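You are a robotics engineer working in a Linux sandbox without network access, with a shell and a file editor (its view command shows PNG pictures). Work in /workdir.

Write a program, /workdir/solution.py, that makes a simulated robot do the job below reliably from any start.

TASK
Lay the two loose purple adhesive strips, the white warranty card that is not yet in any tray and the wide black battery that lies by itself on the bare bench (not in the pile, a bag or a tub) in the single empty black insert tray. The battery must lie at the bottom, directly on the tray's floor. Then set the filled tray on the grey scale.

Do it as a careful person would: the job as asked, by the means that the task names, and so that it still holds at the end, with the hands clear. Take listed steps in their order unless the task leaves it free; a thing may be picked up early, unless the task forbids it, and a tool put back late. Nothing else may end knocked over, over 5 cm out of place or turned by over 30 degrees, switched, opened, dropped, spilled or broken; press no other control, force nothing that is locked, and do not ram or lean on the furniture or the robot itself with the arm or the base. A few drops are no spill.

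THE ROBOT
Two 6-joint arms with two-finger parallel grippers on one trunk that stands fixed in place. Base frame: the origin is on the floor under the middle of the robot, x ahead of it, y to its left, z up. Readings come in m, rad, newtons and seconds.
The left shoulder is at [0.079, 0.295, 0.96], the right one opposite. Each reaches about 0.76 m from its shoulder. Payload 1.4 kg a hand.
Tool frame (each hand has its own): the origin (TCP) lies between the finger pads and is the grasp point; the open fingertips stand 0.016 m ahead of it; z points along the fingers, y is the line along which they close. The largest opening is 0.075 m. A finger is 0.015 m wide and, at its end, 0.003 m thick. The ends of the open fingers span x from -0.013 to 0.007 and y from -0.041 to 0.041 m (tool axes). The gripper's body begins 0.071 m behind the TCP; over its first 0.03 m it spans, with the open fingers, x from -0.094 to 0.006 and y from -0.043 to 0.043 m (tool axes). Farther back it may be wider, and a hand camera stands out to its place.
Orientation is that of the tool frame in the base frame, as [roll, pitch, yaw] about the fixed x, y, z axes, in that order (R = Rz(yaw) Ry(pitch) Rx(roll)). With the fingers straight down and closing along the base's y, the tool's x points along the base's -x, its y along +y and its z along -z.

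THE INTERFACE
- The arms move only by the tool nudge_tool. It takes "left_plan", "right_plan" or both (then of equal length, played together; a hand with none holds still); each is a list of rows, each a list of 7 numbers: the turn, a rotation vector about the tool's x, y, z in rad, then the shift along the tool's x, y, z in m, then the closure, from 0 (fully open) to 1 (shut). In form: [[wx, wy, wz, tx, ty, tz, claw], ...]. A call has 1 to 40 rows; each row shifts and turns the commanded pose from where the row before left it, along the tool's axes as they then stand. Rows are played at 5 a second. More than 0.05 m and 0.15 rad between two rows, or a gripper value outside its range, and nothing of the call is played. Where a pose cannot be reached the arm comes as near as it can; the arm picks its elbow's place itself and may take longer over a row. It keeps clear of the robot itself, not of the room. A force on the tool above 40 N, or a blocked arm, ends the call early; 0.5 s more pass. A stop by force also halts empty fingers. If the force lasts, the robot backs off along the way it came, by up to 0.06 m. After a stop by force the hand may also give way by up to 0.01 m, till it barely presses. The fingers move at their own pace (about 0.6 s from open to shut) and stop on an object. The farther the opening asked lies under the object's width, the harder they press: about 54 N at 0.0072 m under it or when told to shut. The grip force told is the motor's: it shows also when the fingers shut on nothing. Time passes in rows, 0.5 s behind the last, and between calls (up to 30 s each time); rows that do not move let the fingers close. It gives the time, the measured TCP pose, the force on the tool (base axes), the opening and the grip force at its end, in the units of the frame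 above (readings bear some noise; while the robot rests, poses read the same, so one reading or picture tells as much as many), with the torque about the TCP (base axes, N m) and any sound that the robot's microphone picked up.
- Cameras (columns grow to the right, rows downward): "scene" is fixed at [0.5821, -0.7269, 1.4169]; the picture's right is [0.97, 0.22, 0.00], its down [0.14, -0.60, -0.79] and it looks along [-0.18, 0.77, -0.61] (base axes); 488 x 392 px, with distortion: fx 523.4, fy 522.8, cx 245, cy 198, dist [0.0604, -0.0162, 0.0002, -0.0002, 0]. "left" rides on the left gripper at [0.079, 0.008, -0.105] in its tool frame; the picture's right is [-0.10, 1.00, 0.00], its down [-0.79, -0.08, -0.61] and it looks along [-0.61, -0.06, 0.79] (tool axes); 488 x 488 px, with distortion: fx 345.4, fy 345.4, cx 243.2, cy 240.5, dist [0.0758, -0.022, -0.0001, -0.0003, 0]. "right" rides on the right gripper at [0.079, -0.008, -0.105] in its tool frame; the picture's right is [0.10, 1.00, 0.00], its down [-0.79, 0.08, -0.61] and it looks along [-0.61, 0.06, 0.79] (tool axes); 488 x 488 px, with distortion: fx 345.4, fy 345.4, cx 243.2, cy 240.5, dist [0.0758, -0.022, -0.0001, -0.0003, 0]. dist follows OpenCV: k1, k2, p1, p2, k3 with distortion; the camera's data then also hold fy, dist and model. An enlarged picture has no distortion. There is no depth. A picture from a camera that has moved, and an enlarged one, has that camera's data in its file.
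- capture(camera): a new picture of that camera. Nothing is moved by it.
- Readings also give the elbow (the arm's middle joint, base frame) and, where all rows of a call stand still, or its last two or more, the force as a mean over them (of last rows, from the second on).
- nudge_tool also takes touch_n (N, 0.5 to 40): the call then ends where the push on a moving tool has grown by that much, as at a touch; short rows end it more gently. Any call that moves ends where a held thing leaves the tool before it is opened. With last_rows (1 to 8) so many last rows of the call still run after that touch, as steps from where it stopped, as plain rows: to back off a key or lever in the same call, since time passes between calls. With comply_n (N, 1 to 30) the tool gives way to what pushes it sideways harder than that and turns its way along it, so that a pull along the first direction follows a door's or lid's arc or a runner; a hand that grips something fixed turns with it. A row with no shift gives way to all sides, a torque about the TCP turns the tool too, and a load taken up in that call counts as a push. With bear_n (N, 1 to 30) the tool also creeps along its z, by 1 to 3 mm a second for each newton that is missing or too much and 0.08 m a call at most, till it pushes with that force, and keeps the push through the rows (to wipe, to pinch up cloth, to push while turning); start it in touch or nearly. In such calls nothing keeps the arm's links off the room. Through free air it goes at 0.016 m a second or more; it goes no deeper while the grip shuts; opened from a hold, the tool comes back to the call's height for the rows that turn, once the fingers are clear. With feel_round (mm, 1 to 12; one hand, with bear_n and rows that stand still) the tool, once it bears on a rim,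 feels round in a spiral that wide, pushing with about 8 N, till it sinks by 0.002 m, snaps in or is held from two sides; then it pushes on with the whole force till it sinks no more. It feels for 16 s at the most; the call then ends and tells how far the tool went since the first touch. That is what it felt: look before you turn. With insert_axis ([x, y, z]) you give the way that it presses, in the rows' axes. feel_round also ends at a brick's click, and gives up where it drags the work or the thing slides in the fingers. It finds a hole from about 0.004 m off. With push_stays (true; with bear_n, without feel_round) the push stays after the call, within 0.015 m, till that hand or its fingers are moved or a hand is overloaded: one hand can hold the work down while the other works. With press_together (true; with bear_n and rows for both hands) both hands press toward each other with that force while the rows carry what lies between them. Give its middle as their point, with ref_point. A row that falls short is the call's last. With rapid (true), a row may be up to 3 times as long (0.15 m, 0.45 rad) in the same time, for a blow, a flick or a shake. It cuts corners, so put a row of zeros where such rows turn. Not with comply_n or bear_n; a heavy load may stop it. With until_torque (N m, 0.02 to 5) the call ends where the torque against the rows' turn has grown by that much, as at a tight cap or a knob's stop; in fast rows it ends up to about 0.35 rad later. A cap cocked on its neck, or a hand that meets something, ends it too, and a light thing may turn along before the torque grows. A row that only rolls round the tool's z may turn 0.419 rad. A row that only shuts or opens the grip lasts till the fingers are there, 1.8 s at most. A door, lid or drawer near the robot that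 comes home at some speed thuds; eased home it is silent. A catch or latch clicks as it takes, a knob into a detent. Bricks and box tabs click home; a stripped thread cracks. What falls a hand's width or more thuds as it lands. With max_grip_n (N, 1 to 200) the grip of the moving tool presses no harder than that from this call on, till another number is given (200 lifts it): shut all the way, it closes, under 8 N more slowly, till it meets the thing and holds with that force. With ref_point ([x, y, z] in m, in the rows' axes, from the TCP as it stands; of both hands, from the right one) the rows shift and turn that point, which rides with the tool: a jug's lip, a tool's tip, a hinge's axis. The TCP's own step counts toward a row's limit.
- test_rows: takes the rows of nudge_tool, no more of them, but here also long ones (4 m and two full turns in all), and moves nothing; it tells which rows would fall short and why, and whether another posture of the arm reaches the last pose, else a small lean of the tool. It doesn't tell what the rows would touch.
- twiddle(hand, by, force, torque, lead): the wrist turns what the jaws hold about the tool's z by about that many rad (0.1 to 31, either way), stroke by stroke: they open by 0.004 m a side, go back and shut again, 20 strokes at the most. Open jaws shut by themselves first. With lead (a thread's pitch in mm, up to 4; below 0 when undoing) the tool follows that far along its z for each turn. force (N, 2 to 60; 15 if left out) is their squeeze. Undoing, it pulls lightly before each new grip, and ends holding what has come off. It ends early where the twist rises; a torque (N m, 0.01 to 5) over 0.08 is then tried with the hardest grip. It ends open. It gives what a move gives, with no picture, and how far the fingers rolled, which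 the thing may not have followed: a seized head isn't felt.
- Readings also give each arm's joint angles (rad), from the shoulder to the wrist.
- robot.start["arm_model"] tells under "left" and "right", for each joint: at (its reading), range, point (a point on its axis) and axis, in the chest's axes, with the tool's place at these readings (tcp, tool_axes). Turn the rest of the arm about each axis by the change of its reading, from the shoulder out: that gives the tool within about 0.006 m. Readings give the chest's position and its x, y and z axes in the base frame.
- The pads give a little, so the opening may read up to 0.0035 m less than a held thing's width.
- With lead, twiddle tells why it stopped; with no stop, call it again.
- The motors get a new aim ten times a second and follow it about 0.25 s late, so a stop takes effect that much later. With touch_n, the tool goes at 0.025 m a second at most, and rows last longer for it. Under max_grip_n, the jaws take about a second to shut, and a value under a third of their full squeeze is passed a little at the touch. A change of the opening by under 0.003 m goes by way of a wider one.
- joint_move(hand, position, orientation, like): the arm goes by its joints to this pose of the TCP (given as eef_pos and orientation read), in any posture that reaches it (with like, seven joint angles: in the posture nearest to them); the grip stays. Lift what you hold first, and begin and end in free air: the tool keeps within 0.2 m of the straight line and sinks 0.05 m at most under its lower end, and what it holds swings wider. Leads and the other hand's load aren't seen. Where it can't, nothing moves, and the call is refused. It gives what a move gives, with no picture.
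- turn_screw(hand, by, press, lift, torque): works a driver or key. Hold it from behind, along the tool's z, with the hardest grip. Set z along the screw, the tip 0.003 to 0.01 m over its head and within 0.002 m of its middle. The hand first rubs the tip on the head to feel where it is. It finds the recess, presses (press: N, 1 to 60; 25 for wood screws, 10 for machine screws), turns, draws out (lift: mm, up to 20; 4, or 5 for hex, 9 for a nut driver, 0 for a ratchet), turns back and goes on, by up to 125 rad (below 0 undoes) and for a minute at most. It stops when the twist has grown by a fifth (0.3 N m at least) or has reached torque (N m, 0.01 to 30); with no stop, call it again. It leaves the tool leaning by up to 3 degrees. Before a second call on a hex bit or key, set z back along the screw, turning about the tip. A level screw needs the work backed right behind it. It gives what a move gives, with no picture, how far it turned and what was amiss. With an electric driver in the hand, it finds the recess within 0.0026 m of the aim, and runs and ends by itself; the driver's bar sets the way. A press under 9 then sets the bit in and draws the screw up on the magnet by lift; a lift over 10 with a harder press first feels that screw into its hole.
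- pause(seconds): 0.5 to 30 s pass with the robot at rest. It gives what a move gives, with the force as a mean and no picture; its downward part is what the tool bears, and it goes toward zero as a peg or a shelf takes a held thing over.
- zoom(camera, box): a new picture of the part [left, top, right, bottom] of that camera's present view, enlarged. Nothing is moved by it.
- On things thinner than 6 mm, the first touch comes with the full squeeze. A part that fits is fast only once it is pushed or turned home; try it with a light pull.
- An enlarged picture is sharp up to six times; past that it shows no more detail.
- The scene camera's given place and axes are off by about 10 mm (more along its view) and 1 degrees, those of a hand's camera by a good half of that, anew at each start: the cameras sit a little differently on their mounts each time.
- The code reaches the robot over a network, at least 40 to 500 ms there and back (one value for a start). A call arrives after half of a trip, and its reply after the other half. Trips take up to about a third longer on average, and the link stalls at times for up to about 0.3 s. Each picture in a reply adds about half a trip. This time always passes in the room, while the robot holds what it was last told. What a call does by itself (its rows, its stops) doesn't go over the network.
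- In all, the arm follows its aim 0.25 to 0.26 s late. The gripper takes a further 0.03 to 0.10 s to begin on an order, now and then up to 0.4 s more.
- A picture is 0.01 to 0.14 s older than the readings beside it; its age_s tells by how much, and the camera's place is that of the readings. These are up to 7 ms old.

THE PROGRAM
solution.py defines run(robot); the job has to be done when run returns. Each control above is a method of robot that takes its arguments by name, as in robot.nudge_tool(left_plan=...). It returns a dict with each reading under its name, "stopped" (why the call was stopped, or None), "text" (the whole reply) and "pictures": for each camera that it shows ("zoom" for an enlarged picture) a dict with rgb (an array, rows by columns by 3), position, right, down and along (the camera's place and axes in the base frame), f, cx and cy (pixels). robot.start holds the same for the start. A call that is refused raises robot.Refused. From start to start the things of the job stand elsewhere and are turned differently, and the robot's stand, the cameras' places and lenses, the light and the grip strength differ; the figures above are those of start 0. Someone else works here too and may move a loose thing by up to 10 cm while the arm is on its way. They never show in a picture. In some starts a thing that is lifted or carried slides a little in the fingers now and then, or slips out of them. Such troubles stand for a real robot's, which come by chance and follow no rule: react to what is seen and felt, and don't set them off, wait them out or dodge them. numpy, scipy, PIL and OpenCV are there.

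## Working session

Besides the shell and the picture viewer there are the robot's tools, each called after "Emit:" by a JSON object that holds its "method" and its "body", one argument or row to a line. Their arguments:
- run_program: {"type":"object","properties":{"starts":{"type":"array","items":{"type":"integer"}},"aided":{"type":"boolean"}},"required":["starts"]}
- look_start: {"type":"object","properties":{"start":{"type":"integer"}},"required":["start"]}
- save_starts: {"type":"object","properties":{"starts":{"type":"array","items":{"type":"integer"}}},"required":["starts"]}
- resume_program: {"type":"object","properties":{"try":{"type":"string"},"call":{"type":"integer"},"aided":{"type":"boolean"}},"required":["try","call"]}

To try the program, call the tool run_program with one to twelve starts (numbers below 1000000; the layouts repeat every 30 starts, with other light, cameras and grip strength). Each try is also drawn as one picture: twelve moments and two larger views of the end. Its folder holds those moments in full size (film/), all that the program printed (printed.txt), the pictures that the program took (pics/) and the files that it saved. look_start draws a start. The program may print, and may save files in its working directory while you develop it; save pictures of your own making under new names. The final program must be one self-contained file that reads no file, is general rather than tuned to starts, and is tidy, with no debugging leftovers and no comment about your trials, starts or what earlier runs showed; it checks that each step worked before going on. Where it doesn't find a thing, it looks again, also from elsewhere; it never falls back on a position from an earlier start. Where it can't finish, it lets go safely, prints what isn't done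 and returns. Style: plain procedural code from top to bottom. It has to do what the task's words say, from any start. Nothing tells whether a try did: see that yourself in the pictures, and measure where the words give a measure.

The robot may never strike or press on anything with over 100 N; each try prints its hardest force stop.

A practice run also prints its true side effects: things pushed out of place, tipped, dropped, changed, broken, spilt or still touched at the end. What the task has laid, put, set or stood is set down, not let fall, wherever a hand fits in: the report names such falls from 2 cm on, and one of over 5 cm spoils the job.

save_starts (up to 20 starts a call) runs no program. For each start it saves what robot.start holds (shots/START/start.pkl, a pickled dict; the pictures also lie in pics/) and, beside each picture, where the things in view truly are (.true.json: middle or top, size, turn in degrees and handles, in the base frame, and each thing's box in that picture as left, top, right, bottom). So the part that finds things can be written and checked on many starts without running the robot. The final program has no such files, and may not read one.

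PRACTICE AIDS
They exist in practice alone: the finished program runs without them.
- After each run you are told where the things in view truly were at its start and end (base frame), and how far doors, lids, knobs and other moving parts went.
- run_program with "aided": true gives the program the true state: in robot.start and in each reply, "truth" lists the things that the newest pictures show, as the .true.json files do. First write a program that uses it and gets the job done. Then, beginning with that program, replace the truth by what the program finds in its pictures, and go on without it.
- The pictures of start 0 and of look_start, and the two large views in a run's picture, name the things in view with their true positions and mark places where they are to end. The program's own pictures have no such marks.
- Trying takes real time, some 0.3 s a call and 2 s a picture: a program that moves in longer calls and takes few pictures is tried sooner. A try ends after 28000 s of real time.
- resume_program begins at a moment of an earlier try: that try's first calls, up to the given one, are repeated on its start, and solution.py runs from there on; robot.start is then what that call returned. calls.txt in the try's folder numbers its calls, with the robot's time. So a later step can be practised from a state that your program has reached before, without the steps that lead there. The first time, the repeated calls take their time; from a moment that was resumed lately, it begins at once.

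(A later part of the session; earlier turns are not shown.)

```bash
cd /workdir; ls; wc -l src/*.py; cat build.sh; cat src/a_head.py src/b_vision.py
```

```text
__pycache__
build.sh
dev
pics
runs
shots
solution.py
src
start0
tools
view
  113 src/a_head.py
  309 src/b_vision.py
  208 src/c_arm.py
  218 src/d_look.py
  301 src/e_fill.py
  211 src/f_weigh.py
   36 src/g_run.py
   68 src/z_dev.py
 1464 total
#!/bin/bash
# usage: build.sh [dev file]
cd /workdir
if [ -n "$1" ]; then cat src/[a-g]_*.py $1 src/z_dev.py > solution.py; else cat src/[a-g]_*.py src/z_dev.py > solution.py; fi
python -m py_compile solution.py
"""Fill the empty insert tray (battery, warranty card, two strips) and set it on the scale."""
import cv2
import numpy as np
from scipy.optimize import least_squares
from scipy.spatial.transform import Rotation

BENCH = 0.76
UP = np.array([0.0, 0.0, 1.0])
OTHER = {"left": "right", "right": "left"}

# Of each thing: length, width, height of its top, height of its lower edge, corner radius.
SHAPE = {
    "tray": (0.187, 0.100, 0.013, 0.0, 0.012),
    "scale": (0.170, 0.160, 0.018, 0.013, 0.024),
    "battery": (0.098, 0.056, 0.004, 0.0, 0.005),
    "card": (0.072, 0.064, 0.0, 0.0, 0.004),
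    "strip": (0.056, 0.030, 0.0, 0.0, 0.004),
}
FLOOR = (0.166, 0.083)  # the inside of the tray
RIM = 0.004  # how far inside the tray's outline the top of its rim lies
FLANGE = 0.002  # by which the tray's foot stands out beyond its walls
BUTTON = np.array([0.063, 0.0514, 0.018])  # the scale's tare button, in the scale's frame

# How well a patch of a picture must match a thing to count as one.
LEAST = {"tray": 0.55, "scale": 0.45, "battery": 0.7, "card": 0.6, "strip": 0.55}

# The point between the fingertips, in the tool frame. All poses below are of this point.
TIP = np.array([0.003, 0.0, 0.016])
WIDE = 0.075
TILTS = np.radians(np.arange(4, 45, 2))  # the fingers may lean this far, to reach farther
BITE = 0.003  # how far ahead of that point the fingertips meet a thing's edge

# The openings at which the fingers hold and free each thing, and how far it then stands out
# ahead of the fingertips and above them.
PINCH = {"battery": 0.045, "card": 0.046, "strip": 0.045}
RELEASE = {"battery": 0.064, "card": 0.069, "strip": 0.063}
HELD = {"battery": (0.053, 0.003), "card": (0.044, 0.02), "strip": (0.023, 0.02)}
CARRY = 0.035

# The openings between which the fingers read when they hold a stiff thing.
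GRIPPED = {"battery": (0.051, 0.059), "tray": (0.002, 0.014)}

# The tray is carried by an end wall: how far that is from its middle, the opening with which
# the fingers straddle it, and how high it is lifted.
WALL = 0.087
STRADDLE = 0.028
LIFT = 0.044

state = {}


class Unfinished(Exception):
    """The job cannot be taken further."""


# ---------------------------------------------------------------- geometry

def turn(vector):
    return cv2.Rodrigues(np.asarray(vector, float))[0]


def turn_between(a, b):
    """The rotation vector, in the axes of a, that takes a to b."""
    return Rotation.from_matrix(a.T @ b).as_rotvec()


def along(angle):
    return np.array([np.cos(angle), np.sin(angle), 0.0])


def wrapped(angle, period=2 * np.pi):
    return (angle + period / 2) % period - period / 2


def at_height(point, height):
    return np.array([point[0], point[1], BENCH + height])


def attitude(heading, tilt):
    """Fingers down and closing level, leaning by tilt toward heading."""
    return turn(heading * UP) @ turn([0, -tilt, 0]) @ np.diag([-1.0, 1.0, -1.0])


def local(thing, points):
    """Points in the frame of a thing, whose x runs along its length."""
    return (points - thing["at"]) @ turn(thing["yaw"] * UP)


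def placed(thing, points):
    """Points of a thing's own frame in the base frame."""
    return thing["at"] + np.asarray(points) @ turn(thing["yaw"] * UP).T


def box(thing, half_length, half_width, low, high):
    """The corners of a box round the middle of a thing."""
    return placed(thing, [[x, y, z] for x in (-half_length, half_length) for y in (-half_width, half_width)
                          for z in (low, high)])


def grid(centre, yaw, half_length, half_width, step):
    x, y = np.meshgrid(np.arange(-half_length, half_length + step / 2, step),
                       np.arange(-half_width, half_width + step / 2, step), indexing="ij")
    return centre + x[..., None] * along(yaw) + y[..., None] * along(yaw + np.pi / 2)


def top_of(thing):
    """Points all over a thing, one to a square millimetre."""
    return grid(thing["at"], thing["yaw"], *np.divide(SHAPE[thing["kind"]][:2], 2), 0.001).reshape(-1, 3)


def outside(thing, points):
    """How far points lie outside the outline of a thing, seen from above."""
    return (np.abs(local(thing, points)[..., :2]) - np.array(SHAPE[thing["kind"]][:2]) / 2).max(-1)


# ---------------------------------------------------------------- pictures

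def greenness(rgb):
    return (rgb[..., 1] - np.maximum(rgb[..., 0], rgb[..., 2])) / (rgb[..., 1] + 20)


def ramp(value, low, high):
    return np.clip((value - low) / (high - low), 0, 1)


def view_of(picture):
    """A picture with its camera, and how much each pixel looks like the bench or a thing."""
    rgb = picture["rgb"].astype(np.float32)
    soft = cv2.GaussianBlur(rgb, (0, 0), 0.8)
    green = ramp(greenness(soft), 0.06, 0.17)
    level = np.median(soft[..., 1][green > 0.9]) if (green > 0.9).sum() > 500 else 85.0
    low, high = soft.min(-1), soft.max(-1)
    over_green = (soft[..., ::2] - soft[..., 1:2]) / (soft[..., 1:2] + 20)
    purple = ramp(over_green.min(-1), 0.04, 0.12)
    white = ramp(cv2.dilate(low, np.ones((3, 3))) / level, 1.2, 1.5) * ramp(low / (high + 1), 0.55, 0.7)
    vivid = (1 - green) * (1 - purple) * ramp(high - low, 60, 90)
    plain = (1 - green) * (1 - purple) - vivid
    return {
        "rgb": rgb,
        "eye": np.array(picture["position"], float),
        "axes": np.array([picture["right"], picture["down"], picture["along"]], float).T,
        "focal": np.array([picture["f"], picture.get("fy", picture["f"])]),
        "centre": np.array([picture["cx"], picture["cy"]]),
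        "bend": picture.get("dist", (0, 0))[:2],
        "free": np.ones(green.shape, np.float32),
        "green": green,
        "purple": purple,
        "purplish": ramp(over_green.mean(-1), 0.08, 0.16),
        "vivid": vivid,
        "dark": (1 - green) * ramp(high / level, 1.35, 0.75),
        "tray": 1 - green - vivid,
        "battery": plain * (1 - 0.2 * white),
        "scale": plain * ramp(low / (high + 1), 0.55, 0.7) * ramp(high / level, 0.7, 1.0),
        "card": white * (1 - purple),
        "strip": np.maximum(purple, white),
    }


def bulge(view, flat):
    square = np.minimum((flat ** 2).sum(-1, keepdims=True), 2.0)
    return 1 + view["bend"][0] * square + view["bend"][1] * square ** 2


def project(view, points):
    seen = (points - view["eye"]) @ view["axes"]
    flat = seen[..., :2] / np.maximum(seen[..., 2:], 1e-4)
    return flat * bulge(view, flat) * view["focal"] + view["centre"]


def ray(view, pixel):
    flat = bent = (pixel - view["centre"]) / view["focal"]
    for _ in range(5):
        flat = bent / bulge(view, flat)
    return view["axes"] @ np.r_[flat, 1.0]


def sample(image, pixels):
    """The image at a 2-D array of pixel places; zero beyond its border."""
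    pixels = np.clip(pixels, -9, 9999).astype(np.float32)
    return cv2.remap(image.astype(np.float32), pixels[..., 0], pixels[..., 1], cv2.INTER_LINEAR)


def hide(view, corners):
    """Marks the part of a view that a convex body covers."""
    pixels = project(view, corners).clip(-3000, 3000).astype(np.int32)
    hull = cv2.convexHull(pixels)
    cv2.fillConvexPoly(view["free"], hull, 0)
    cv2.polylines(view["free"], [hull], True, 0, 9)


def share(view, colour, points):
    """The share of the visible points that show a colour."""
    pixels = project(view, points)
    free = sample(view["free"], pixels)
    return (sample(view[colour], pixels) * free).sum() / (free.sum() + 1e-6)


# ---------------------------------------------------------------- finding things

def dark_rim(view, tray):
    points = top_of(tray)
    return share(view, "dark", points[None, outside(tray, points) > -0.014] + 0.007 * UP)


def candidates(view, kind, centre, radius, least):
    """Rectangles of a thing's size and colour with green bench round them, best first.
    Less of it need be in view where it lies as it was last seen."""
    length, width, height, under, _ = SHAPE[kind]
    step = 0.002 if length < 0.1 else 0.003
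    half = round((radius + length / 2 + 0.012) / step)
    points = grid(at_height(centre, (height + under) / 2), 0, half * step, half * step, step)
    pixels = project(view, points)
    reach = points - view["eye"]
    free = sample(view["free"], pixels) * (-reach[..., 2] > 0.4 * np.linalg.norm(reach, axis=-1))
    layers = np.dstack([sample(view[kind], pixels) * free, sample(view["green"], pixels) * free, free])

    def total(image, margin):
        size = [int((side + 2 * margin) / step / 2) * 2 + 1 for side in (width, length)]
        return cv2.boxFilter(image, -1, size, normalize=False, borderType=cv2.BORDER_CONSTANT), size[0] * size[1]

    known = [(thing["yaw"], ramp(np.linalg.norm(points[..., :2] - thing["at"][:2], axis=-1), 0.035, 0))
             for thing in state["seen"] if thing["kind"] == kind][:3]
    best = np.zeros(free.shape, np.float32)
    best_yaw = np.zeros(free.shape, np.float32)
    slack = 0.002 + length / 60
    for degrees in range(0, 180, 4):
        matrix = cv2.getRotationMatrix2D((half, half), -degrees, 1)
        turned = cv2.warpAffine(layers.astype(np.float32), matrix, free.shape)
        inner = total(turned, -slack / 2)[0]
        (near, near_area), (far, far_area) = total(turned, slack), total(turned, slack + 0.006)
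        ring = far - near
        both = np.dstack([inner[..., 0] / (inner[..., 2] + 3) * ring[..., 1] / (ring[..., 2] + 1),
                          ring[..., 2] / (far_area - near_area)])
        back = cv2.warpAffine(both, matrix, free.shape, flags=cv2.WARP_INVERSE_MAP | cv2.INTER_LINEAR)
        score, visible = cv2.split(back)
        expected = np.zeros(free.shape)
        for yaw, nearness in known:
            if abs(wrapped(np.radians(degrees) - yaw, np.pi)) < 0.2:
                expected = np.maximum(expected, nearness)
        score *= ramp(visible + 0.25 * (expected > 0), 0.4, 0.55) * (0.9 + 0.1 * visible) * (1 + 0.1 * expected)
        best_yaw[score > best] = np.radians(degrees)
        best = np.maximum(best, score)
    best[np.linalg.norm(points[..., :2] - centre[:2], axis=-1) > radius] = 0
    found = []
    while best.max() > least and len(found) < 3:
        index = np.unravel_index(best.argmax(), best.shape)
        thing = {"kind": kind, "at": at_height(points[index], 0), "yaw": float(best_yaw[index]),
                 "score": float(best[index])}
        found.append(thing)
        best[outside(thing, points) < width / 4] = 0
    return [thing for thing in found if kind != "tray" or dark_rim(view, thing) > 0.15]


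def silhouette(thing, eye):
    """Points on the straight sides of a thing's outline as seen from eye, and their normals."""
    length, width, height, under, corner = SHAPE[thing["kind"]]
    inset = FLANGE if thing["kind"] == "tray" else 0
    eye = local(thing, eye)
    points, normals = [], []
    for side in range(4):
        normal, tangent = along(side * np.pi / 2), along((side + 1) * np.pi / 2)
        out, span = (width / 2, length / 2) if side % 2 else (length / 2, width / 2)
        upper = (out - inset - eye @ normal) / (eye[2] - height) > (out - eye @ normal) / (eye[2] - under)
        middle = normal * (out - inset) + height * UP if upper else normal * out + under * UP
        for offset in np.linspace(corner - span, span - corner, int(np.clip(span / 0.002, 8, 25))):
            points.append(middle + offset * tangent)
            normals.append(normal)
    return np.array(points), np.array(normals)


def edges(view, thing, model, reach):
    """Searches across a thing's outline for the place where its colour ends. Gives for each
    point whether that was found, whether it is in view, its pixel and the way across."""
    points, normals = model
    pixels = project(view, placed(thing, points))
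    tangent = project(view, placed(thing, points + 1e-3 * np.cross(normals, UP))) - pixels
    across = tangent[:, ::-1] * [1, -1] / (np.linalg.norm(tangent, axis=1, keepdims=True) + 1e-9)
    across *= np.sign(((project(view, placed(thing, points + 1e-3 * normals)) - pixels) * across).sum(1))[:, None]
    steps = np.arange(-reach - 4, reach + 4.1, 0.5)
    lines = pixels[:, None] + steps[:, None] * across[:, None]
    window = np.lib.stride_tricks.sliding_window_view
    alike = window(sample(view[thing["kind"]], lines), 17, axis=1)
    free = window(sample(view["free"], lines), 17, axis=1).min(-1) > 0.99
    fall = (alike[..., :7].mean(-1) - alike[..., 10:].mean(-1)) * free
    best = (fall - 0.3 * np.abs(steps[8:-8]) / reach).argmax(1)
    rows = np.arange(len(points))
    piece = window(sample(view["rgb"], lines), 17, axis=1)[rows, best]
    inner, change = piece[..., :3].mean(-1), piece[..., -3:].mean(-1) - piece[..., :3].mean(-1)
    mix = np.einsum("nck,nc->nk", piece - inner[..., None], change) / ((change ** 2).sum(1)[:, None] + 1e-6)
    offset = steps[best + 8] + 0.5 * (8.5 - mix.clip(0, 1).sum(1))
    return fall[rows, best] > 0.45, free[:, free.shape[1] // 2], pixels + offset[:, None] * across, across


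def leaned(view, pivot, change):
    """The view after its camera is tipped about pivot and raised."""
    tip = turn([change[0], change[1], 0])
    return dict(view, eye=pivot + tip @ (view["eye"] - pivot) + change[2] * UP, axes=tip @ view["axes"])


def fit_outlines(view, pivot, things, reaches):
    """Fits the outlines of things, and with them the camera's lean and height over the bench."""
    first = np.r_[0, 0, 0, np.ravel([[*thing["at"][:2], thing["yaw"]] for thing in things])]
    spread = np.r_[0.03, 0.03, 0.005, [0.01, 0.01, 0.2] * len(things)]
    models = [silhouette(thing, view["eye"]) for thing in things]

    def moved(x):
        return [dict(thing, at=at_height(own, 0), yaw=own[2]) for thing, own in zip(things, x[3:].reshape(-1, 3))]

    def gaps(x):
        camera = leaned(view, pivot, x)
        return [((project(camera, placed(thing, model[0])) - pixels) * across).sum(1) * found
                for thing, model, (found, _, pixels, across) in zip(moved(x), models, seen)]

    def misfit(x):
        soft = max(1.0, reach / 4)
        return np.r_[soft * np.arcsinh(np.concatenate(gaps(x)) / soft), (x - first) / spread]

    x = first
    for reach in reaches:
        seen = [edges(leaned(view, pivot, x), thing, model, min(reach, round(250 * SHAPE[thing["kind"]][0])))
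                for thing, model in zip(moved(x), models)]
        x = least_squares(misfit, x, x_scale=spread, max_nfev=20).x
    fitted = moved(x)
    for thing, gap, (found, shown, _, _) in zip(fitted, gaps(x), seen):
        thing["match"] = (found & shown & (np.abs(gap) < 1.5)).sum() / max(shown.sum(), 12)
        thing["shown"] = shown.mean()
    return x[:3], fitted


def merit(change, fitted):
    """A fit is the better, the more of the outlines it matches and the less the camera has to lean for it."""
    return np.mean([thing["match"] for thing in fitted]) - 2 * np.linalg.norm(change[:2])


def fit(view, pivot, things):
    """Fits by a wide search. As that is drawn off by what touches a thing, a poor fit is tried anew from close by."""
    fits = [fit_outlines(view, pivot, things, (45, 18, 9, 5, 3))]
    if min(thing["match"] for thing in fits[0][1]) < 0.8:
        fits.append(fit_outlines(view, pivot, things, (12, 7, 5, 3)))
    return max(fits, key=lambda result: merit(*result))


def face_front(view, pivot, scale):
    """Turns a sighting of the scale by quarter turns till its dark digits and button are in front."""
    change, (fitted,) = fit(view, pivot, [scale])

    def darkness(quarters):
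        turned = dict(fitted, yaw=fitted["yaw"] + quarters * np.pi / 2)
        front = grid(placed(turned, [0.059, 0.02, BUTTON[2]]), turned["yaw"], 0.014, 0.042, 0.001)
        pixels = project(leaned(view, pivot, change), front)
        light = sample(view["rgb"][..., 1], pixels)
        free = sample(view["free"], pixels) > 0.99
        return ((light < 0.7 * np.percentile(light, 75)) * free * (1 - sample(view["green"], pixels))).mean()

    second, best = sorted((darkness(quarters), quarters) for quarters in range(4))[-2:]
    return dict(scale, yaw=scale["yaw"] + best[1] * np.pi / 2, faced=best[0] > 0.02 + 1.5 * second[0])


def fine_print(view, points):
    """What is printed on a grid of points, as if seen from straight above."""
    pixels = project(view, points)
    free = sample(view["free"], pixels)
    light = np.log(sample(view["rgb"][..., 1], pixels) + 30) * free
    sharp, dull = (cv2.GaussianBlur(light, (0, 0), s) / (cv2.GaussianBlur(free, (0, 0), s) + 1e-3) for s in (0.7, 2))
    return np.tanh(20 * (sharp - dull) * free)


def with_print(view, thing):
    """A thing together with what is printed on it, by millimetres."""
    length, width, height = SHAPE[thing["kind"]][:3]
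    margin = 0.003 if thing["kind"] == "card" else -0.003
    points = grid(at_height(thing["at"], height), thing["yaw"], length / 2 + margin, width / 2 + margin, 0.001)
    return dict(thing, print=fine_print(view, points))


def by_print(view, thing, centre, reach):
    """The place within reach of centre that is most like a thing's print, or None."""
    half = round(1000 * reach) + len(thing["print"]) // 2
    grain = np.random.default_rng(0).normal(0, 0.2, (2 * half + 1, 2 * half + 1)).astype(np.float32)
    sightings = []
    for height in (0.005, 0.013):
        whole = fine_print(view, grid(at_height(centre, height), 0, half / 1000, half / 1000, 0.001))
        for degrees in range(0, 360, 2):
            turned = cv2.warpAffine(whole, cv2.getRotationMatrix2D((half, half), -degrees, 1), whole.shape)
            scores = cv2.matchTemplate(turned + grain, thing["print"], cv2.TM_CCOEFF_NORMED)
            _, score, _, corner = cv2.minMaxLoc(scores)
            frame = {"at": at_height(centre, 0), "yaw": np.radians(degrees)}
            middle = (corner[::-1] + np.array(thing["print"].shape) // 2 - half) / 1000
            sightings.append(dict(thing, at=placed(frame, [*middle, 0]), yaw=frame["yaw"], score=score, askew=True))
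    best = max(sightings, key=lambda sighting: sighting["score"])
    return best if best["score"] > (0.5 if thing["kind"] == "strip" else 0.42) else None


def by_walls(view, centre, reach):
    """The tray within reach of centre, known by its dark walls whatever it stands on, or None."""
    points = grid(at_height(centre, 0.025), 0, reach + 0.11, reach + 0.11, 0.002)
    pixels = project(view, points)
    dark = (sample(view["dark"], pixels) - 0.4) * sample(view["free"], pixels)
    sightings = []
    for yaw in np.radians(np.arange(0, 180, 3)):
        tray = {"kind": "tray", "at": points[55, 55], "yaw": yaw, "askew": True}
        distance = outside(tray, points[:111, :111])
        walls, beyond = np.abs(distance + 0.006) < 0.006, np.abs(distance - 0.006) < 0.005
        pattern = (walls / walls.sum() - beyond / beyond.sum()).astype(np.float32)
        _, score, _, (column, row) = cv2.minMaxLoc(cv2.matchTemplate(dark, pattern, cv2.TM_CCORR))
        sightings.append(dict(tray, at=at_height(points[row + 55, column + 55], 0), score=score))
    best = max(sightings, key=lambda sighting: sighting["score"])
    return best if best["score"] > 0.21 else None


def overhang(view, tray):
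    """The points of a sheet that lies over the tray's rim or close by it, beyond the floor."""
    points = grid(tray["at"] + 0.01 * UP, tray["yaw"], 0.2, 0.15, 0.001)
    distance = outside(tray, points)
    sheet = sample(view["strip"] * view["free"], project(view, points)) > 0.5
    sheet = cv2.morphologyEx(sheet.astype(np.uint8), cv2.MORPH_CLOSE, np.ones((3, 3))) * (distance > -RIM)
    count, labels = cv2.connectedComponents(cv2.morphologyEx(sheet, cv2.MORPH_OPEN, np.ones((9, 9))))
    for label in range(1, count):
        blob = labels == label
        if distance[blob].min() < 0.015 and 150 < blob.sum() < 6000:
            return points[blob]
    return None
```

```bash
cd /workdir; cat src/c_arm.py src/d_look.py
```

```text
# ---------------------------------------------------------------- arms

def foot(hand):
    return np.array([0.06, 0.3 if hand == "left" else -0.3, 0.96])


def bearing(hand, point):
    offset = point - foot(hand)
    return np.arctan2(offset[1], offset[0])


def joints_for(hand, tip, axes):
    """The six joint angles for a pose, and how far they stay from their limits."""
    upper, fore, wrist = 0.264, 0.2522, 0.074
    reach = tip - axes @ (TIP + [0.0438, 0, 0.1664]) - foot(hand)
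    yaw = np.arctan2(reach[1], reach[0])
    rest = turn(-yaw * UP) @ axes @ turn([0, -np.pi / 2, 0])
    pitch = np.arctan2(-rest[2, 0], rest[0, 0])
    side = np.arcsin(np.clip(rest[1, 0], -1, 1))
    roll = np.arctan2(-rest[1, 2], rest[1, 1])
    out = np.hypot(reach[0], reach[1]) - 0.02 - wrist * np.cos(pitch)
    down = -reach[2] - wrist * np.sin(pitch)
    elbow = np.arccos(np.clip((out ** 2 + down ** 2 - upper ** 2 - fore ** 2) / (2 * upper * fore), -1, 1))
    shoulder = np.arctan2(down, out) - np.arctan2(fore * np.sin(elbow), upper + fore * np.cos(elbow))
    bend = pitch - shoulder - elbow
    margin = min(elbow - 0.3, 2.7 - elbow, 1.536 - abs(bend - 0.24), 1.4 - abs(side), 2.05 - abs(roll))
    return np.array([yaw, shoulder, elbow, bend, side, roll]), margin


def reachable(hand, spot, heading, tilt, top=0.04):
    """Whether the hand can work at spot and above it, with some room for corrections."""
    axes = attitude(heading, tilt)
    ahead = 0.008 * along(bearing(hand, spot))
    return all(joints_for(hand, *as_read(hand, spot + ahead + rise * UP, axes))[1] > 0.08 for rise in (-0.02, top))


def reading(hand, name):
    return np.array(state["reply"][f"{hand}_{name}"])


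def read_pose(hand):
    axes = Rotation.from_euler("xyz", reading(hand, "orientation")).as_matrix()
    return reading(hand, "eef_pos") + axes @ TIP, axes


def error(hand, tip):
    """How much higher the hand truly is than it reads, and how it leans, as its camera has
    last measured. The lean is kept in axes that turn with the arm."""
    *lean, height = turn(bearing(hand, tip) * UP) @ state[hand]["error"]
    return height * UP, turn([*lean, 0])


def pose(hand):
    tip, axes = read_pose(hand)
    shift, lean = error(hand, tip)
    return tip + shift, lean @ axes


def as_read(hand, tip, axes):
    shift, lean = error(hand, tip)
    return tip - shift, lean.T @ axes


def send(hand, rows):
    state["reply"] = state["robot"].nudge_tool(**{hand + "_plan": rows})
    return state["reply"]["stopped"]


def claw(opening):
    return float(np.clip(1 - opening / WIDE, 0, 1))


def rows_along(hand, path):
    frames = [(tip - axes @ TIP, axes) for tip, axes in (as_read(hand, *step) for step in path)]
    return [np.r_[turn_between(a, b), a.T @ (q - p), claw(state[hand]["opening"])].tolist()
            for (p, a), (q, b) in zip(frames, frames[1:])]


def spares_trunk(hand, tip, axes):
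    """Whether the arm gets to a pose, and a little nearer, without meeting the robot's own body."""
    rows = rows_along(hand, [pose(hand), (tip - [0.015, 0, 0], axes)])
    return "robot's body" not in state["robot"].test_rows(**{hand + "_plan": rows})["text"]


def follow(hand, path):
    """Moves by the steps of a path of poses, and rests. The steps add to the last command, so
    that a path from the measured pose also makes up for what the soft joints trail behind."""
    rows = rows_along(hand, path + 2 * path[-1:])
    for first in range(0, len(rows), 40):
        stopped = send(hand, rows[first:first + 40])
        if stopped:
            return stopped
    return None


def heading_of(hand, tip, axes):
    """The heading of a pose, counted from the arm's direction as the wrist turns."""
    ahead = bearing(hand, tip)
    return ahead + wrapped(np.arctan2(-axes[0, 1], axes[1, 1]) - ahead)


def straight(hand, start, end, step):
    """Poses along a straight way, closer together where the joints have to turn fast."""
    (p, a), (q, b) = start, end
    swing = heading_of(hand, q, b) - heading_of(hand, p, a)
    rest = turn_between(turn(swing * UP) @ a, b)

    def between(s):
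        return p + s * (q - p), turn(s * swing * UP) @ a @ turn(s * rest)

    fine = np.linspace(0, 1, 31)
    joints = [joints_for(hand, *as_read(hand, *between(s)))[0][:4] for s in fine]
    even = max(np.linalg.norm(q - p) / step, (abs(swing) + np.linalg.norm(rest)) / min(0.12, 5 * step), 0.1)
    rows = np.r_[0, np.cumsum(np.maximum(np.abs(np.diff(joints, axis=0)).max(1) / (4.5 * step), even / 30))]
    return [between(s) for s in np.interp(np.linspace(0, rows[-1], int(rows[-1]) + 2), rows, fine)]


def go(hand, tip, axes, within=0.003, step=0.02):
    """Goes straight to a pose and corrects what is left. It stops short of pressing hard, and of
    a straight elbow, which does not fold again. Tells whether it got there."""
    aim = tip
    while joints_for(hand, *as_read(hand, aim, axes))[0][2] < 0.3:
        aim = aim - 0.002 * along(bearing(hand, aim))
    for _ in range(5):
        stopped = follow(hand, straight(hand, pose(hand), (aim, axes), step))
        now, held = pose(hand)
        twist = 0.05 * np.linalg.norm(turn_between(held, axes))
        blocked = stopped and "held thing" not in stopped or pressure(hand) > 12
        if np.linalg.norm(now - aim) + twist < within or blocked or reading(hand, "joint angles")[3] < 0.25:
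            break
    return np.linalg.norm(now - tip) + twist < within + 0.004


def rise(hand, height, step=0.01):
    """Goes straight up to a height over the bench, if the fingertips are under it."""
    tip, axes = pose(hand)
    if tip[2] < BENCH + height - 0.004:
        go(hand, at_height(tip, height), axes, 0.008, step)


def grip(hand, opening, step=WIDE):
    """Brings the fingers to an opening, by steps of the given size."""
    state[hand]["opening"] = opening
    for _ in range(3):
        now = float(reading(hand, "opening"))
        widths = np.linspace(now, opening, int(abs(opening - now) / step) + 2)[1:]
        if not send(hand, [[0] * 6 + [claw(width)] for width in (*widths, opening)]):
            break


def yielding(hand, force):
    """The shift and turn that the command needs for the soft joints to press down with force."""
    tip, axes = read_pose(hand)
    angles = joints_for(hand, tip, axes)[0]
    steps = [(tip + 1e-5 * d[:3], turn(1e-5 * d[3:]) @ axes) for d in np.eye(6)]
    jacobian = np.linalg.pinv(np.array([joints_for(hand, *p)[0] - angles for p in steps]).T / 1e-5, 1e-3)
    change = jacobian @ (-force * jacobian[2] / [130, 130, 130, 60, 20, 20])
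    return change[:3], change[3:]


def bear(hand, force, roll=np.zeros(3)):
    """Adds to the force with which the fingertips press down, and may roll them as well."""
    shift, twist = yielding(hand, force)
    tip, axes = pose(hand)
    follow(hand, [(tip + s * shift, turn(s * (twist + roll)) @ axes) for s in np.linspace(0, 1, 4)])


def pressure(hand):
    return float(reading(hand, "contact_force")[2])


def press_evenly(hand, force, heading):
    """Presses the open fingertips on the bench and rolls till both bear alike."""
    step, last = np.radians(1.0), 0
    for _ in range(12):
        now = pressure(hand)
        uneven = along(heading) @ reading(hand, "moment") / now / 0.039 if now > 0.6 * force else 0
        if now > force - 1.5 and abs(uneven) < 0.4:
            break
        if uneven * last < 0:
            step *= 0.6
        last = uneven or last
        bear(hand, np.clip(force - now, -3, 6), along(heading) * step * np.clip(uneven, -1, 1))


def touch_down(hand, force):
    """Lowers what the hand holds till it rests."""
    for _ in range(12):
        if pressure(hand) > force:
            return
        bear(hand, 3)


def lift_off(hand):
    """Raises what the hand holds by unloading the joints. A straight move would begin with the
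    wrist, which has the least friction, and scrape it along the bench."""
    height = pose(hand)[0][2]
    for _ in range(12):
        bear(hand, -max(pressure(hand), 0) - 2.5)
        if pose(hand)[0][2] > height + 0.006:
            return


def ease_off(hand):
    if pressure(hand) > 2:
        bear(hand, -pressure(hand))


# ---------------------------------------------------------------- looking

def hand_view(hand, with_load=True):
    """A new picture from the hand's camera, with the gripper's own outline marked."""
    view = view_of(state["robot"].capture(camera=hand)["pictures"][hand])
    if state[hand]["mount"] is None:
        return view
    tip, axes = pose(hand)
    view["eye"], view["axes"] = tip + axes @ state[hand]["mount"][0], axes @ state[hand]["mount"][1]
    half = float(reading(hand, "opening")) / 2
    finger = np.array([[0.001, 0, 0], [0.001, 0.003, 0], [-0.008, 0, 0], [-0.008, 0.003, 0],
                       [-0.045, -0.004, -0.075], [0.003, 0, -0.07], [0.003, 0.026, -0.06], [-0.04, 0.03, -0.075]])
    for side in (-1, 1):
        hide(view, tip + (finger + [0, half, 0]) * [1, side, 1] @ axes.T)
    body = [[x, y, z] for x in (-0.1, 0.003) for y in (-0.07, 0.07) for z in (-0.077, -0.11)]
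    hide(view, tip + np.array(body) @ axes.T)
    if with_load and state[hand]["holding"]:
        hide(view, tip + state[hand]["bulk"] @ axes.T)
    return view


def fingertip(excess, pixel):
    """The point of the dark wedge near pixel, in an image of how green each pixel has been."""
    left, top = int(pixel[0]) - 50, int(pixel[1]) - 45
    patch = cv2.resize(excess[top:top + 110, left:left + 100], None, fx=4, fy=4)
    finger, bench = np.percentile(patch[-40:], 15), np.median(patch[:80])
    dark = cv2.morphologyEx((patch < finger + 0.42 * (bench - finger)).astype(np.uint8),
                            cv2.MORPH_OPEN, np.ones((5, 5)))
    count, labels = cv2.connectedComponents(dark)
    if bench - finger < 14 or count < 2:
        return None
    rows, columns = np.nonzero(labels == np.bincount(labels[-1], minlength=count)[1:].argmax() + 1)
    point = rows.min()
    if not 20 < point < 380 or np.ptp(columns[rows < point + 16]) > 60 or np.ptp(columns[rows < point + 60]) > 120:
        return None
    return np.array([left + columns[rows < point + 12].mean() / 4 - 0.4, top + point / 4 - 0.5])


def learn_mount(hand, views):
    """Works out where the camera sits on the hand from where it sees the open fingertips."""
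    tip, axes = read_pose(hand)
    view = views[-1]
    excess = np.max([cv2.GaussianBlur(v["rgb"][..., 1] - v["rgb"][..., ::2].max(-1), (0, 0), 0.9) for v in views], 0)
    nominal = np.array([[0, -0.039, 0], [0, 0.039, 0]])
    pixels = [fingertip(excess, pixel) for pixel in project(view, tip + nominal @ axes.T)]
    if pixels[0] is None or pixels[1] is None:
        return
    rays = np.array([ray(view, pixel) for pixel in pixels]) @ axes
    eye = axes.T @ (view["eye"] - tip)
    middle = rays.mean(0)
    x = least_squares(lambda x: (eye + rays * x[4:, None] - x[:3] - nominal @ turn(x[3] * middle).T).ravel(),
                      [0, 0, 0, 0, 0.14, 0.14]).x
    if np.linalg.norm(x[:3]) < 0.025 and abs(x[3]) < 0.06:
        back = turn(-x[3] * middle)
        state[hand]["mount"] = back @ (eye - x[:3]), back @ axes.T @ view["axes"]


def same(a, b):
    return a["kind"] == b["kind"] and np.linalg.norm(a["at"] - b["at"]) < 0.025


def forget(thing):
    state["seen"] = [other for other in state["seen"] if not same(thing, other)]


def remember(thing):
    forget(thing)
    state["seen"].insert(0, thing)


def credible(thing, change):
    """An outline must match the better, the more the hand has to lean for it. A thing that is
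    only partly in view counts only where it has been seen before."""
    if thing["match"] < np.clip(0.45 + 3 * np.linalg.norm(change[:2]), 0.55, 0.88):
        return False
    known = any(same(thing, other) for other in state["seen"])
    return known or thing["match"] > 0.7 and thing["match"] * thing["shown"] > 0.55


def odd_one(view, pivot, things):
    """Of sightings that do not all agree, the one without which the rest hold up best."""
    def standing(odd):
        change, fitted = fit(view, pivot, [thing for thing in things if thing is not odd])
        return sum(credible(thing, change) for thing in fitted), merit(change, fitted)

    return max(things, key=standing) if len(things) > 1 else things[0]


def look(hand, expected=(), hidden=None):
    """Finds the things that lie on the bench in the hand camera's view, and measures the
    hand's error by them. Returns the corrected view and the things."""
    whole = hand_view(hand)
    view = dict(whole, free=whole["free"].copy())
    if hidden is not None:
        hide(view, hidden)
    tip = pose(hand)[0]
    radius = 0.08 + tip[2] - BENCH
    found = [face_front(view, tip, thing) if kind == "scale" else thing for kind in SHAPE
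             for thing in candidates(view, kind, tip, radius + SHAPE[kind][0] / 2, LEAST[kind])]
    pool = [*expected, *sorted(found, key=lambda thing: -thing["score"])]
    while pool:
        things = []
        for thing in pool:
            if all(outside(other, thing["at"]) > 0 and outside(thing, other["at"]) > 0 for other in things):
                things.append(thing)
        change, fitted = fit(view, tip, things)
        if all(credible(thing, change) for thing in fitted):
            state[hand]["error"] = state[hand]["error"] + turn(-bearing(hand, tip) * UP) @ change
            state[hand]["errors"].append(state[hand]["error"])
            for thing in fitted:
                remember(thing)
            return leaned(whole, tip, change), fitted
        odd = odd_one(view, tip, things)
        pool = [thing for thing in pool if thing is not odd]
    return whole, []


def overlook(hand, place, swivel=0.0):
    """Holds the hand's camera high over a place on the bench."""
    rise(hand, 0.05, 0.02)
    state[hand]["error"] = np.median(state[hand]["errors"], axis=0)
    ahead = bearing(hand, place)
    distance = np.linalg.norm((place - foot(hand))[:2])
    radius = np.clip(distance - 0.04, 0.27, 0.46)
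    tip = at_height(foot(hand) + radius * along(ahead), 0.15)
    wanted = np.clip(np.arctan2(distance - radius + 0.076, 0.27) - 0.42, 0, 0.5)
    for tilt in np.arange(wanted, 0.7, 0.05):
        if joints_for(hand, *as_read(hand, tip, attitude(ahead + swivel, tilt)))[1] > 0.2:
            break
    go(hand, tip, attitude(ahead + swivel, tilt), 0.025, 0.035)


def scene_sightings(picture, kind):
    return candidates(view_of(picture), kind, np.array([0.45, 0, 0]), 0.45, LEAST[kind])


def places_to_look(hand, kind):
    """Where a thing has been seen, then where the scene camera shows one, then all round."""
    yield from [thing["at"] for thing in state["seen"] if thing["kind"] == kind][:3]
    for picture in (state["robot"].start["pictures"]["scene"], None):
        picture = picture or state["robot"].capture(camera="scene")["pictures"]["scene"]
        yield from [thing["at"] for thing in scene_sightings(picture, kind)]
    inward = -1 if hand == "left" else 1
    for radius, degrees in ((0.35, 35), (0.48, 25), (0.48, 45), (0.6, 30), (0.6, 5), (0.45, 5), (0.35, 60)):
        yield foot(hand) + radius * along(inward * np.radians(degrees))


def park(hand):
    rise(hand, 0.1, 0.03)
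    go(hand, at_height([0.28, 0.4 if hand == "left" else -0.4], 0.2), attitude(0, 0.1), 0.03, 0.04)


def get_ready(hand):
    """Opens a hand and turns it over the bench till its camera has seen both fingertips."""
    grip(hand, WIDE)
    views = []
    for place in places_to_look(hand, "tray"):
        for swivel in (0.4, 0.0):
            overlook(hand, place, swivel)
            views.append(hand_view(hand))
        learn_mount(hand, views)
        if state[hand]["mount"] is not None:
            return
    raise Unfinished(f"the {hand} camera does not show the fingertips")


def work_with(hand):
    """Gets one hand ready for work, with the other out of its way."""
    if state["working"] != hand:
        state["working"] = hand
        park(OTHER[hand])
        if state[hand]["mount"] is None:
            get_ready(hand)
        find_tray(hand)
    return hand


def find(hand, kind):
    """Looks from one place after another till a thing of this kind is seen well. A full hand
    looks from either side, past what it holds."""
    for place in places_to_look(hand, kind):
        for side in (0.11, -0.11) if state[hand]["holding"] else (0, 0):
            overlook(hand, place + side * along(bearing(hand, place) + np.pi / 2))
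            view, things = look(hand)
            thing = max((thing for thing in things if thing["kind"] == kind),
                        key=lambda thing: thing["shown"] * thing["score"], default=None)
            if thing and thing["shown"] > 0.5 and thing.get("faced", True):
                return view, thing
            if thing:
                place = thing["at"]
            elif not side:
                break
    return None, None


def find_tray(hand):
    view, tray = find(hand, "tray")
    if tray is None:
        raise Unfinished("the tray is not to be seen")
    state["tray"] = tray
    return view


def sight_again(hand, thing):
    """The same thing as the hand's camera sees it now, or None if it is no longer there."""
    if thing.get("askew"):
        view = look(hand)[0]
        if thing["kind"] == "tray":
            return by_walls(view, thing["at"], 0.024)
        return by_print(view, thing, thing["at"], 0.02)
    remember(thing)
    before = state[hand]["error"]
    near = [other for other in look(hand, [thing])[1] if same(thing, other)]
    if not near:
        state[hand]["error"] = before
    return min(near, key=lambda other: np.linalg.norm(other["at"] - thing["at"]), default=None)
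```

```bash
cd /workdir; cat src/e_fill.py
```

```text
# ---------------------------------------------------------------- filling the tray

def grasp_line(thing):
    """The heading, up to a half turn, at which the fingers close across a thing."""
    return thing["yaw"] + (np.pi / 2 if thing["kind"] == "strip" else 0)


def toward(heading, line):
    """The direction of a line that is nearer to heading."""
    return heading + wrapped(line - heading, np.pi)


def headings_at(hand, thing, tilt):
    first = toward(bearing(hand, thing["at"]), grasp_line(thing))
    return [heading for heading in (first, first + np.pi) if reachable(hand, thing["at"], heading, tilt)]


def slight(tilts):
    """Of the leans that would do, a slight one, though not the one that stretches the arm straight."""
    return tilts[:3][-1] if tilts else None


def tilt_for(hand, thing, tray):
    """A lean of the fingers with which the hand reaches both a thing and the tray."""
    return slight([tilt for tilt in TILTS if headings_at(hand, thing, tilt) and headings_at(hand, tray, tilt)])


def take_hold(hand, kind, corners):
    """Notes what the hand holds, and the room that this takes up in front of its camera."""
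    tip, axes = pose(hand)
    state[hand].update(holding=kind, bulk=(corners - tip) @ axes)


def grips(hand):
    """Whether the fingers hold the battery or the tray's wall. A grip that has gone slack is renewed."""
    narrowest, widest = GRIPPED[state[hand]["holding"]]
    asked = state[hand]["opening"]
    if narrowest < reading(hand, "opening") < widest and reading(hand, "grasp_force") < 25:
        grip(hand, asked + 0.004)
        grip(hand, asked)
    return narrowest < reading(hand, "opening") < widest and reading(hand, "grasp_force") > 8


def let_go(hand, opening, height=0.045):
    grip(hand, opening, 0.003)
    state[hand]["holding"] = None
    rise(hand, height)


def stand_by(hand, thing, heading, axes, force):
    """Stands the open fingertips on the bench at the middle of a thing's edges. As they shift
    under the load, and a sheet held off its middle springs out, that is checked by eye."""
    for _ in range(3):
        if not go(hand, at_height(thing["at"] - BITE * along(heading), 0.003), axes, 0.003, 0.008):
            return False
        press_evenly(hand, force, heading)
        if thing["kind"] == "battery":
            break
        unloaded = state[hand]["error"]
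        seen = sight_again(hand, thing) or thing
        off = seen["at"] - at_height(pose(hand)[0], 0) - BITE * along(heading)
        state[hand]["error"] = unloaded
        if np.linalg.norm(off) < (0.0035 if thing["kind"] == "strip" else 0.005):
            break
        ease_off(hand)
        rise(hand, 0.009)
        thing = dict(thing, at=thing["at"] + 0.7 * off)
    return True


def pick(hand, thing, tilt, force):
    """Stands the fingertips on the bench either side of a thing, closes them on its edges
    and lifts it. A sheet bows up between them; met too fast, it would skid away. Tells whether
    the thing has left the bench."""
    kind = thing["kind"]
    heading = headings_at(hand, thing, tilt)[0]
    grip(hand, WIDE)
    height = 0.036
    for _ in range(5):
        go(hand, at_height(thing["at"], height), attitude(heading, tilt), height / 6)
        seen = sight_again(hand, thing)
        if seen is None:
            return False
        shift = np.linalg.norm(seen["at"] - thing["at"]) + 0.05 * abs(wrapped(grasp_line(seen) - heading, np.pi))
        thing, heading = seen, toward(heading, grasp_line(seen))
        if height < 0.02 and shift < 0.006:
            break
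        if shift < 0.015:
            height = 0.014
    else:
        return False
    axes = attitude(heading, tilt)
    if not stand_by(hand, thing, heading, axes, force):
        return False
    grip(hand, PINCH[kind] - (0.006 if thing.get("askew") else 0), 0.006 if kind == "battery" else 0.001)
    ease_off(hand)
    half_width = float(reading(hand, "opening")) / 2
    take_hold(hand, kind, box({"at": pose(hand)[0], "yaw": heading}, HELD[kind][0], half_width, 0, HELD[kind][1]))
    go(hand, at_height(thing["at"], CARRY), axes, 0.008, 0.01)
    if grips(hand) if kind == "battery" else not left_behind(hand, thing):
        forget(thing)
        return True
    go(hand, at_height(thing["at"], 0.008), axes, 0.004, 0.01)
    let_go(hand, WIDE)
    return False


def left_behind(hand, thing):
    """Whether a sheet still lies flat under the lifted fingers."""
    view = hand_view(hand, False)
    fitted = fit(view, pose(hand)[0], [thing])[1][0]
    return fitted["match"] * fitted["shown"] > 0.6 and np.linalg.norm(fitted["at"] - thing["at"]) < 0.015


def line_up(hand, tilt, ahead):
    """Brings a full hand low over the tray, by way of a place from which its near end shows.
    Gives the spot under it and the heading there."""
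    for _ in range(5):
        headings = headings_at(hand, state["tray"], tilt)
        if not headings:
            raise Unfinished("the tray is out of reach")
        last, heading = state["tray"], headings[0]
        go(hand, at_height(last["at"] - 0.04 * along(heading), CARRY), attitude(heading, tilt), 0.005)
        state["tray"] = sight_again(hand, last) or last
        if state["tray"] is last:
            find_tray(hand)
        elif np.linalg.norm(state["tray"]["at"] - last["at"]) < 0.015:
            break
    else:
        raise Unfinished("the hand cannot be lined up with the tray")
    heading = toward(heading, state["tray"]["yaw"])
    spot = state["tray"]["at"] + ahead * along(heading)
    go(hand, at_height(spot, CARRY), attitude(heading, tilt), 0.005)
    seen = sight_again(hand, state["tray"]) or state["tray"]
    across = along(heading + np.pi / 2)
    return spot + across * np.clip((seen["at"] - spot) @ across, -0.008, 0.008), heading


def lay(hand, tilt, ahead):
    """Sets the battery on the tray's floor, or lets a sheet go just over what lies there,
    so that the fingertips drag nothing."""
    kind = state[hand]["holding"]
    spot, heading = line_up(hand, tilt, ahead)
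    if kind != "battery" or grips(hand):
        go(hand, at_height(spot, 0.02), attitude(heading, tilt), 0.002, 0.008)
        go(hand, at_height(spot, 0.005 if kind == "battery" else 0.0115), attitude(heading, tilt), 0.0025, 0.005)
        if kind == "battery":
            touch_down(hand, 4)
    let_go(hand, RELEASE[kind])


def stroke_attitude(hand, spot, shift):
    heading = bearing(hand, spot)
    tilt = slight([tilt for tilt in TILTS if all(reachable(hand, at, heading, tilt) for at in (spot, spot + shift))])
    return None if tilt is None else attitude(heading, tilt)


def stroke(hand, guide, spot, shift, height, pressed):
    """Draws the shut fingertips along from a spot on or by a thing that serves as their
    guide: at a height, or pressed on what lies there."""
    axes = stroke_attitude(hand, spot, shift)
    if axes is None:
        raise Unfinished(f"the {guide['kind']} is out of reach")
    grip(hand, 0)
    go(hand, at_height(spot, CARRY), axes, 0.005)
    spot = spot + (sight_again(hand, guide) or guide)["at"] - guide["at"]
    go(hand, at_height(spot, height), axes, 0.002, 0.006)
    if pressed:
        touch_down(hand, 3)
    go(hand, pose(hand)[0] + shift, axes, 0.003, 0.005)
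    ease_off(hand)
    rise(hand, 0.05)
    grip(hand, WIDE)


def front(points, way, depth):
    """The middle of those points that lie foremost along a way."""
    ahead = points @ way / np.linalg.norm(way)
    return points[ahead > ahead.max() - depth].mean(0)


def clear_rim(hand, kind, points):
    """Goes by the points of a thing that lie beyond the tray's rim. If they are most of it,
    drags it out on the open bench; if not, sweeps it in by its raised edge."""
    tray = state["tray"]
    length, width = SHAPE[kind][:2]
    middle = local(tray, points.mean(0))[:2]
    side = np.argmax(np.abs(middle) - np.divide(FLOOR, 2))
    out = along(tray["yaw"] + side * np.pi / 2) * np.sign(middle[side])
    distance = outside(tray, points)
    within = 1 - len(points) * 1e-6 / (length * width)
    if within < 0.5:
        shift = out * (0.02 + max(within, 0) * length - distance.min())
        stroke(hand, tray, front(points, out, 0.02), shift, 0.01, True)
    else:
        stroke(hand, tray, front(points, out, 0.01) + 0.018 * out, -out * (distance.max() + 0.032), 0.0155, False)


def tuck_in(hand, view):
    """Draws in a strip that lies in the tray with its end up on the rim. Tells whether there was one."""
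    tray = state["tray"]
    points = top_of(tray) + 0.01 * UP
    points = points[sample(view["purple"] * view["free"], project(view, points[None]))[0] > 0.5]
    caught = points[outside(tray, points) > -RIM]
    if len(caught) < 30:
        return False
    inner = points[(outside(tray, points) < -0.02) & (np.linalg.norm(points - caught.mean(0), axis=1) < 0.035)]
    if len(inner) < 60:
        return False
    way = inner.mean(0) - caught.mean(0)
    stroke(hand, tray, inner.mean(0), 0.02 * way / np.linalg.norm(way), 0.012, True)
    return True


def strips_shown(view, tray):
    purple = share(view, "purplish", grid(tray["at"] + 0.006 * UP, tray["yaw"], *np.divide(FLOOR, 2), 0.001))
    return int(purple > 0.05) + int(purple > 0.135)


def count_inside(hand, thing):
    """Puts right what lies on the tray's rim or far off its middle. Gives how many things like this
    one then show on its floor, and the battery if it leans on the tray from outside."""
    kind = thing["kind"]
    for attempt in range(6):
        view = find_tray(hand)
        tray = state["tray"]
        seen = None if kind == "strip" else by_print(view, thing, tray["at"], 0.15)
        points = top_of(seen) if seen else overhang(view, tray)
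        if points is None or outside(tray, points).min() > 0.015:
            if kind == "strip" and attempt < 3 and tuck_in(hand, view):
                continue
            return strips_shown(view, tray) if kind == "strip" else 0, None
        if seen:
            home = tray["at"] - seen["at"]
            on_floor = (np.abs(local(tray, points)[:, :2]) < (0.072, 0.0425)).all()
            if on_floor or kind == "card" and np.linalg.norm(home) < 0.008:
                return 1, None
            if outside(tray, seen["at"]) < (0.018 if kind == "battery" else -RIM):
                stroke(hand, tray, front(points, home, 0.025), home, 0.012, True)
                continue
            if kind == "battery":
                return 0, seen
        clear_rim(hand, kind, points[outside(tray, points) > -RIM])
    raise Unfinished(f"the {kind} stays on the tray's rim")


def find_curled(hand, sheet):
    """Looks for a sheet that has lost its flat shape, on the way from its last place to the tray."""
    for part in (0, 0.4, -0.4):
        place = sheet["at"] + part * (state["tray"]["at"] - sheet["at"])
        overlook(hand, place)
        view = look(hand)[0]
        hide(view, box(state["tray"], 0.095, 0.052, 0, 0.013))
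        seen = by_print(view, sheet, place, 0.1)
        if seen:
            return seen
    return None


def draw_nearer(thing):
    """Slides a thing past the tray toward the left arm, which cannot take it where it lies."""
    ways = [-along(bearing("left", thing["at"]) + swerve) for swerve in (0, 0.4, -0.4, 0.8, -0.8)]
    way = max(ways, key=lambda way: min(outside(state["tray"], thing["at"] + 0.06 * way), 0.05))
    hand = "left"
    if stroke_attitude(hand, thing["at"] + 0.008 * way, 0.06 * way) is None:
        hand = work_with("right")
        thing = find(hand, thing["kind"])[1] or thing
    stroke(hand, thing, thing["at"] + 0.008 * way, 0.06 * way, 0.01, True)
    forget(thing)
    remember(dict(thing, at=thing["at"] + 0.06 * way))
    work_with("left")


def load(kind, places):
    """Lays things of a kind at places along the tray, till it shows them all, or none of those
    laid is left outside: a sheet with its white side up does not show on the card."""
    hand = work_with("left")
    inside = laid = 0
    last = leaning = None
    for attempt in range(4 + 3 * len(places)):
        view, thing = (None, None) if leaning else find(hand, kind)
        last = with_print(view, thing) if thing else last
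        thing = thing or leaning or last and find_curled(hand, last)
        if thing is None and laid >= len(places):
            print(f"No loose {kind} is left, though one does not show in the tray.")
            return
        if thing is None:
            raise Unfinished(f"no loose {kind} is to be seen")
        tilt = tilt_for(hand, thing, state["tray"])
        if tilt is None:
            draw_nearer(thing)
            continue
        if pick(hand, thing, tilt, 6 if attempt - laid < 2 else 9):
            lay(hand, tilt, places[inside])
            laid += 1
        inside, leaning = count_inside(hand, last)
        if inside >= len(places):
            return
    raise Unfinished(f"the hand does not get the {kind} into the tray")
```

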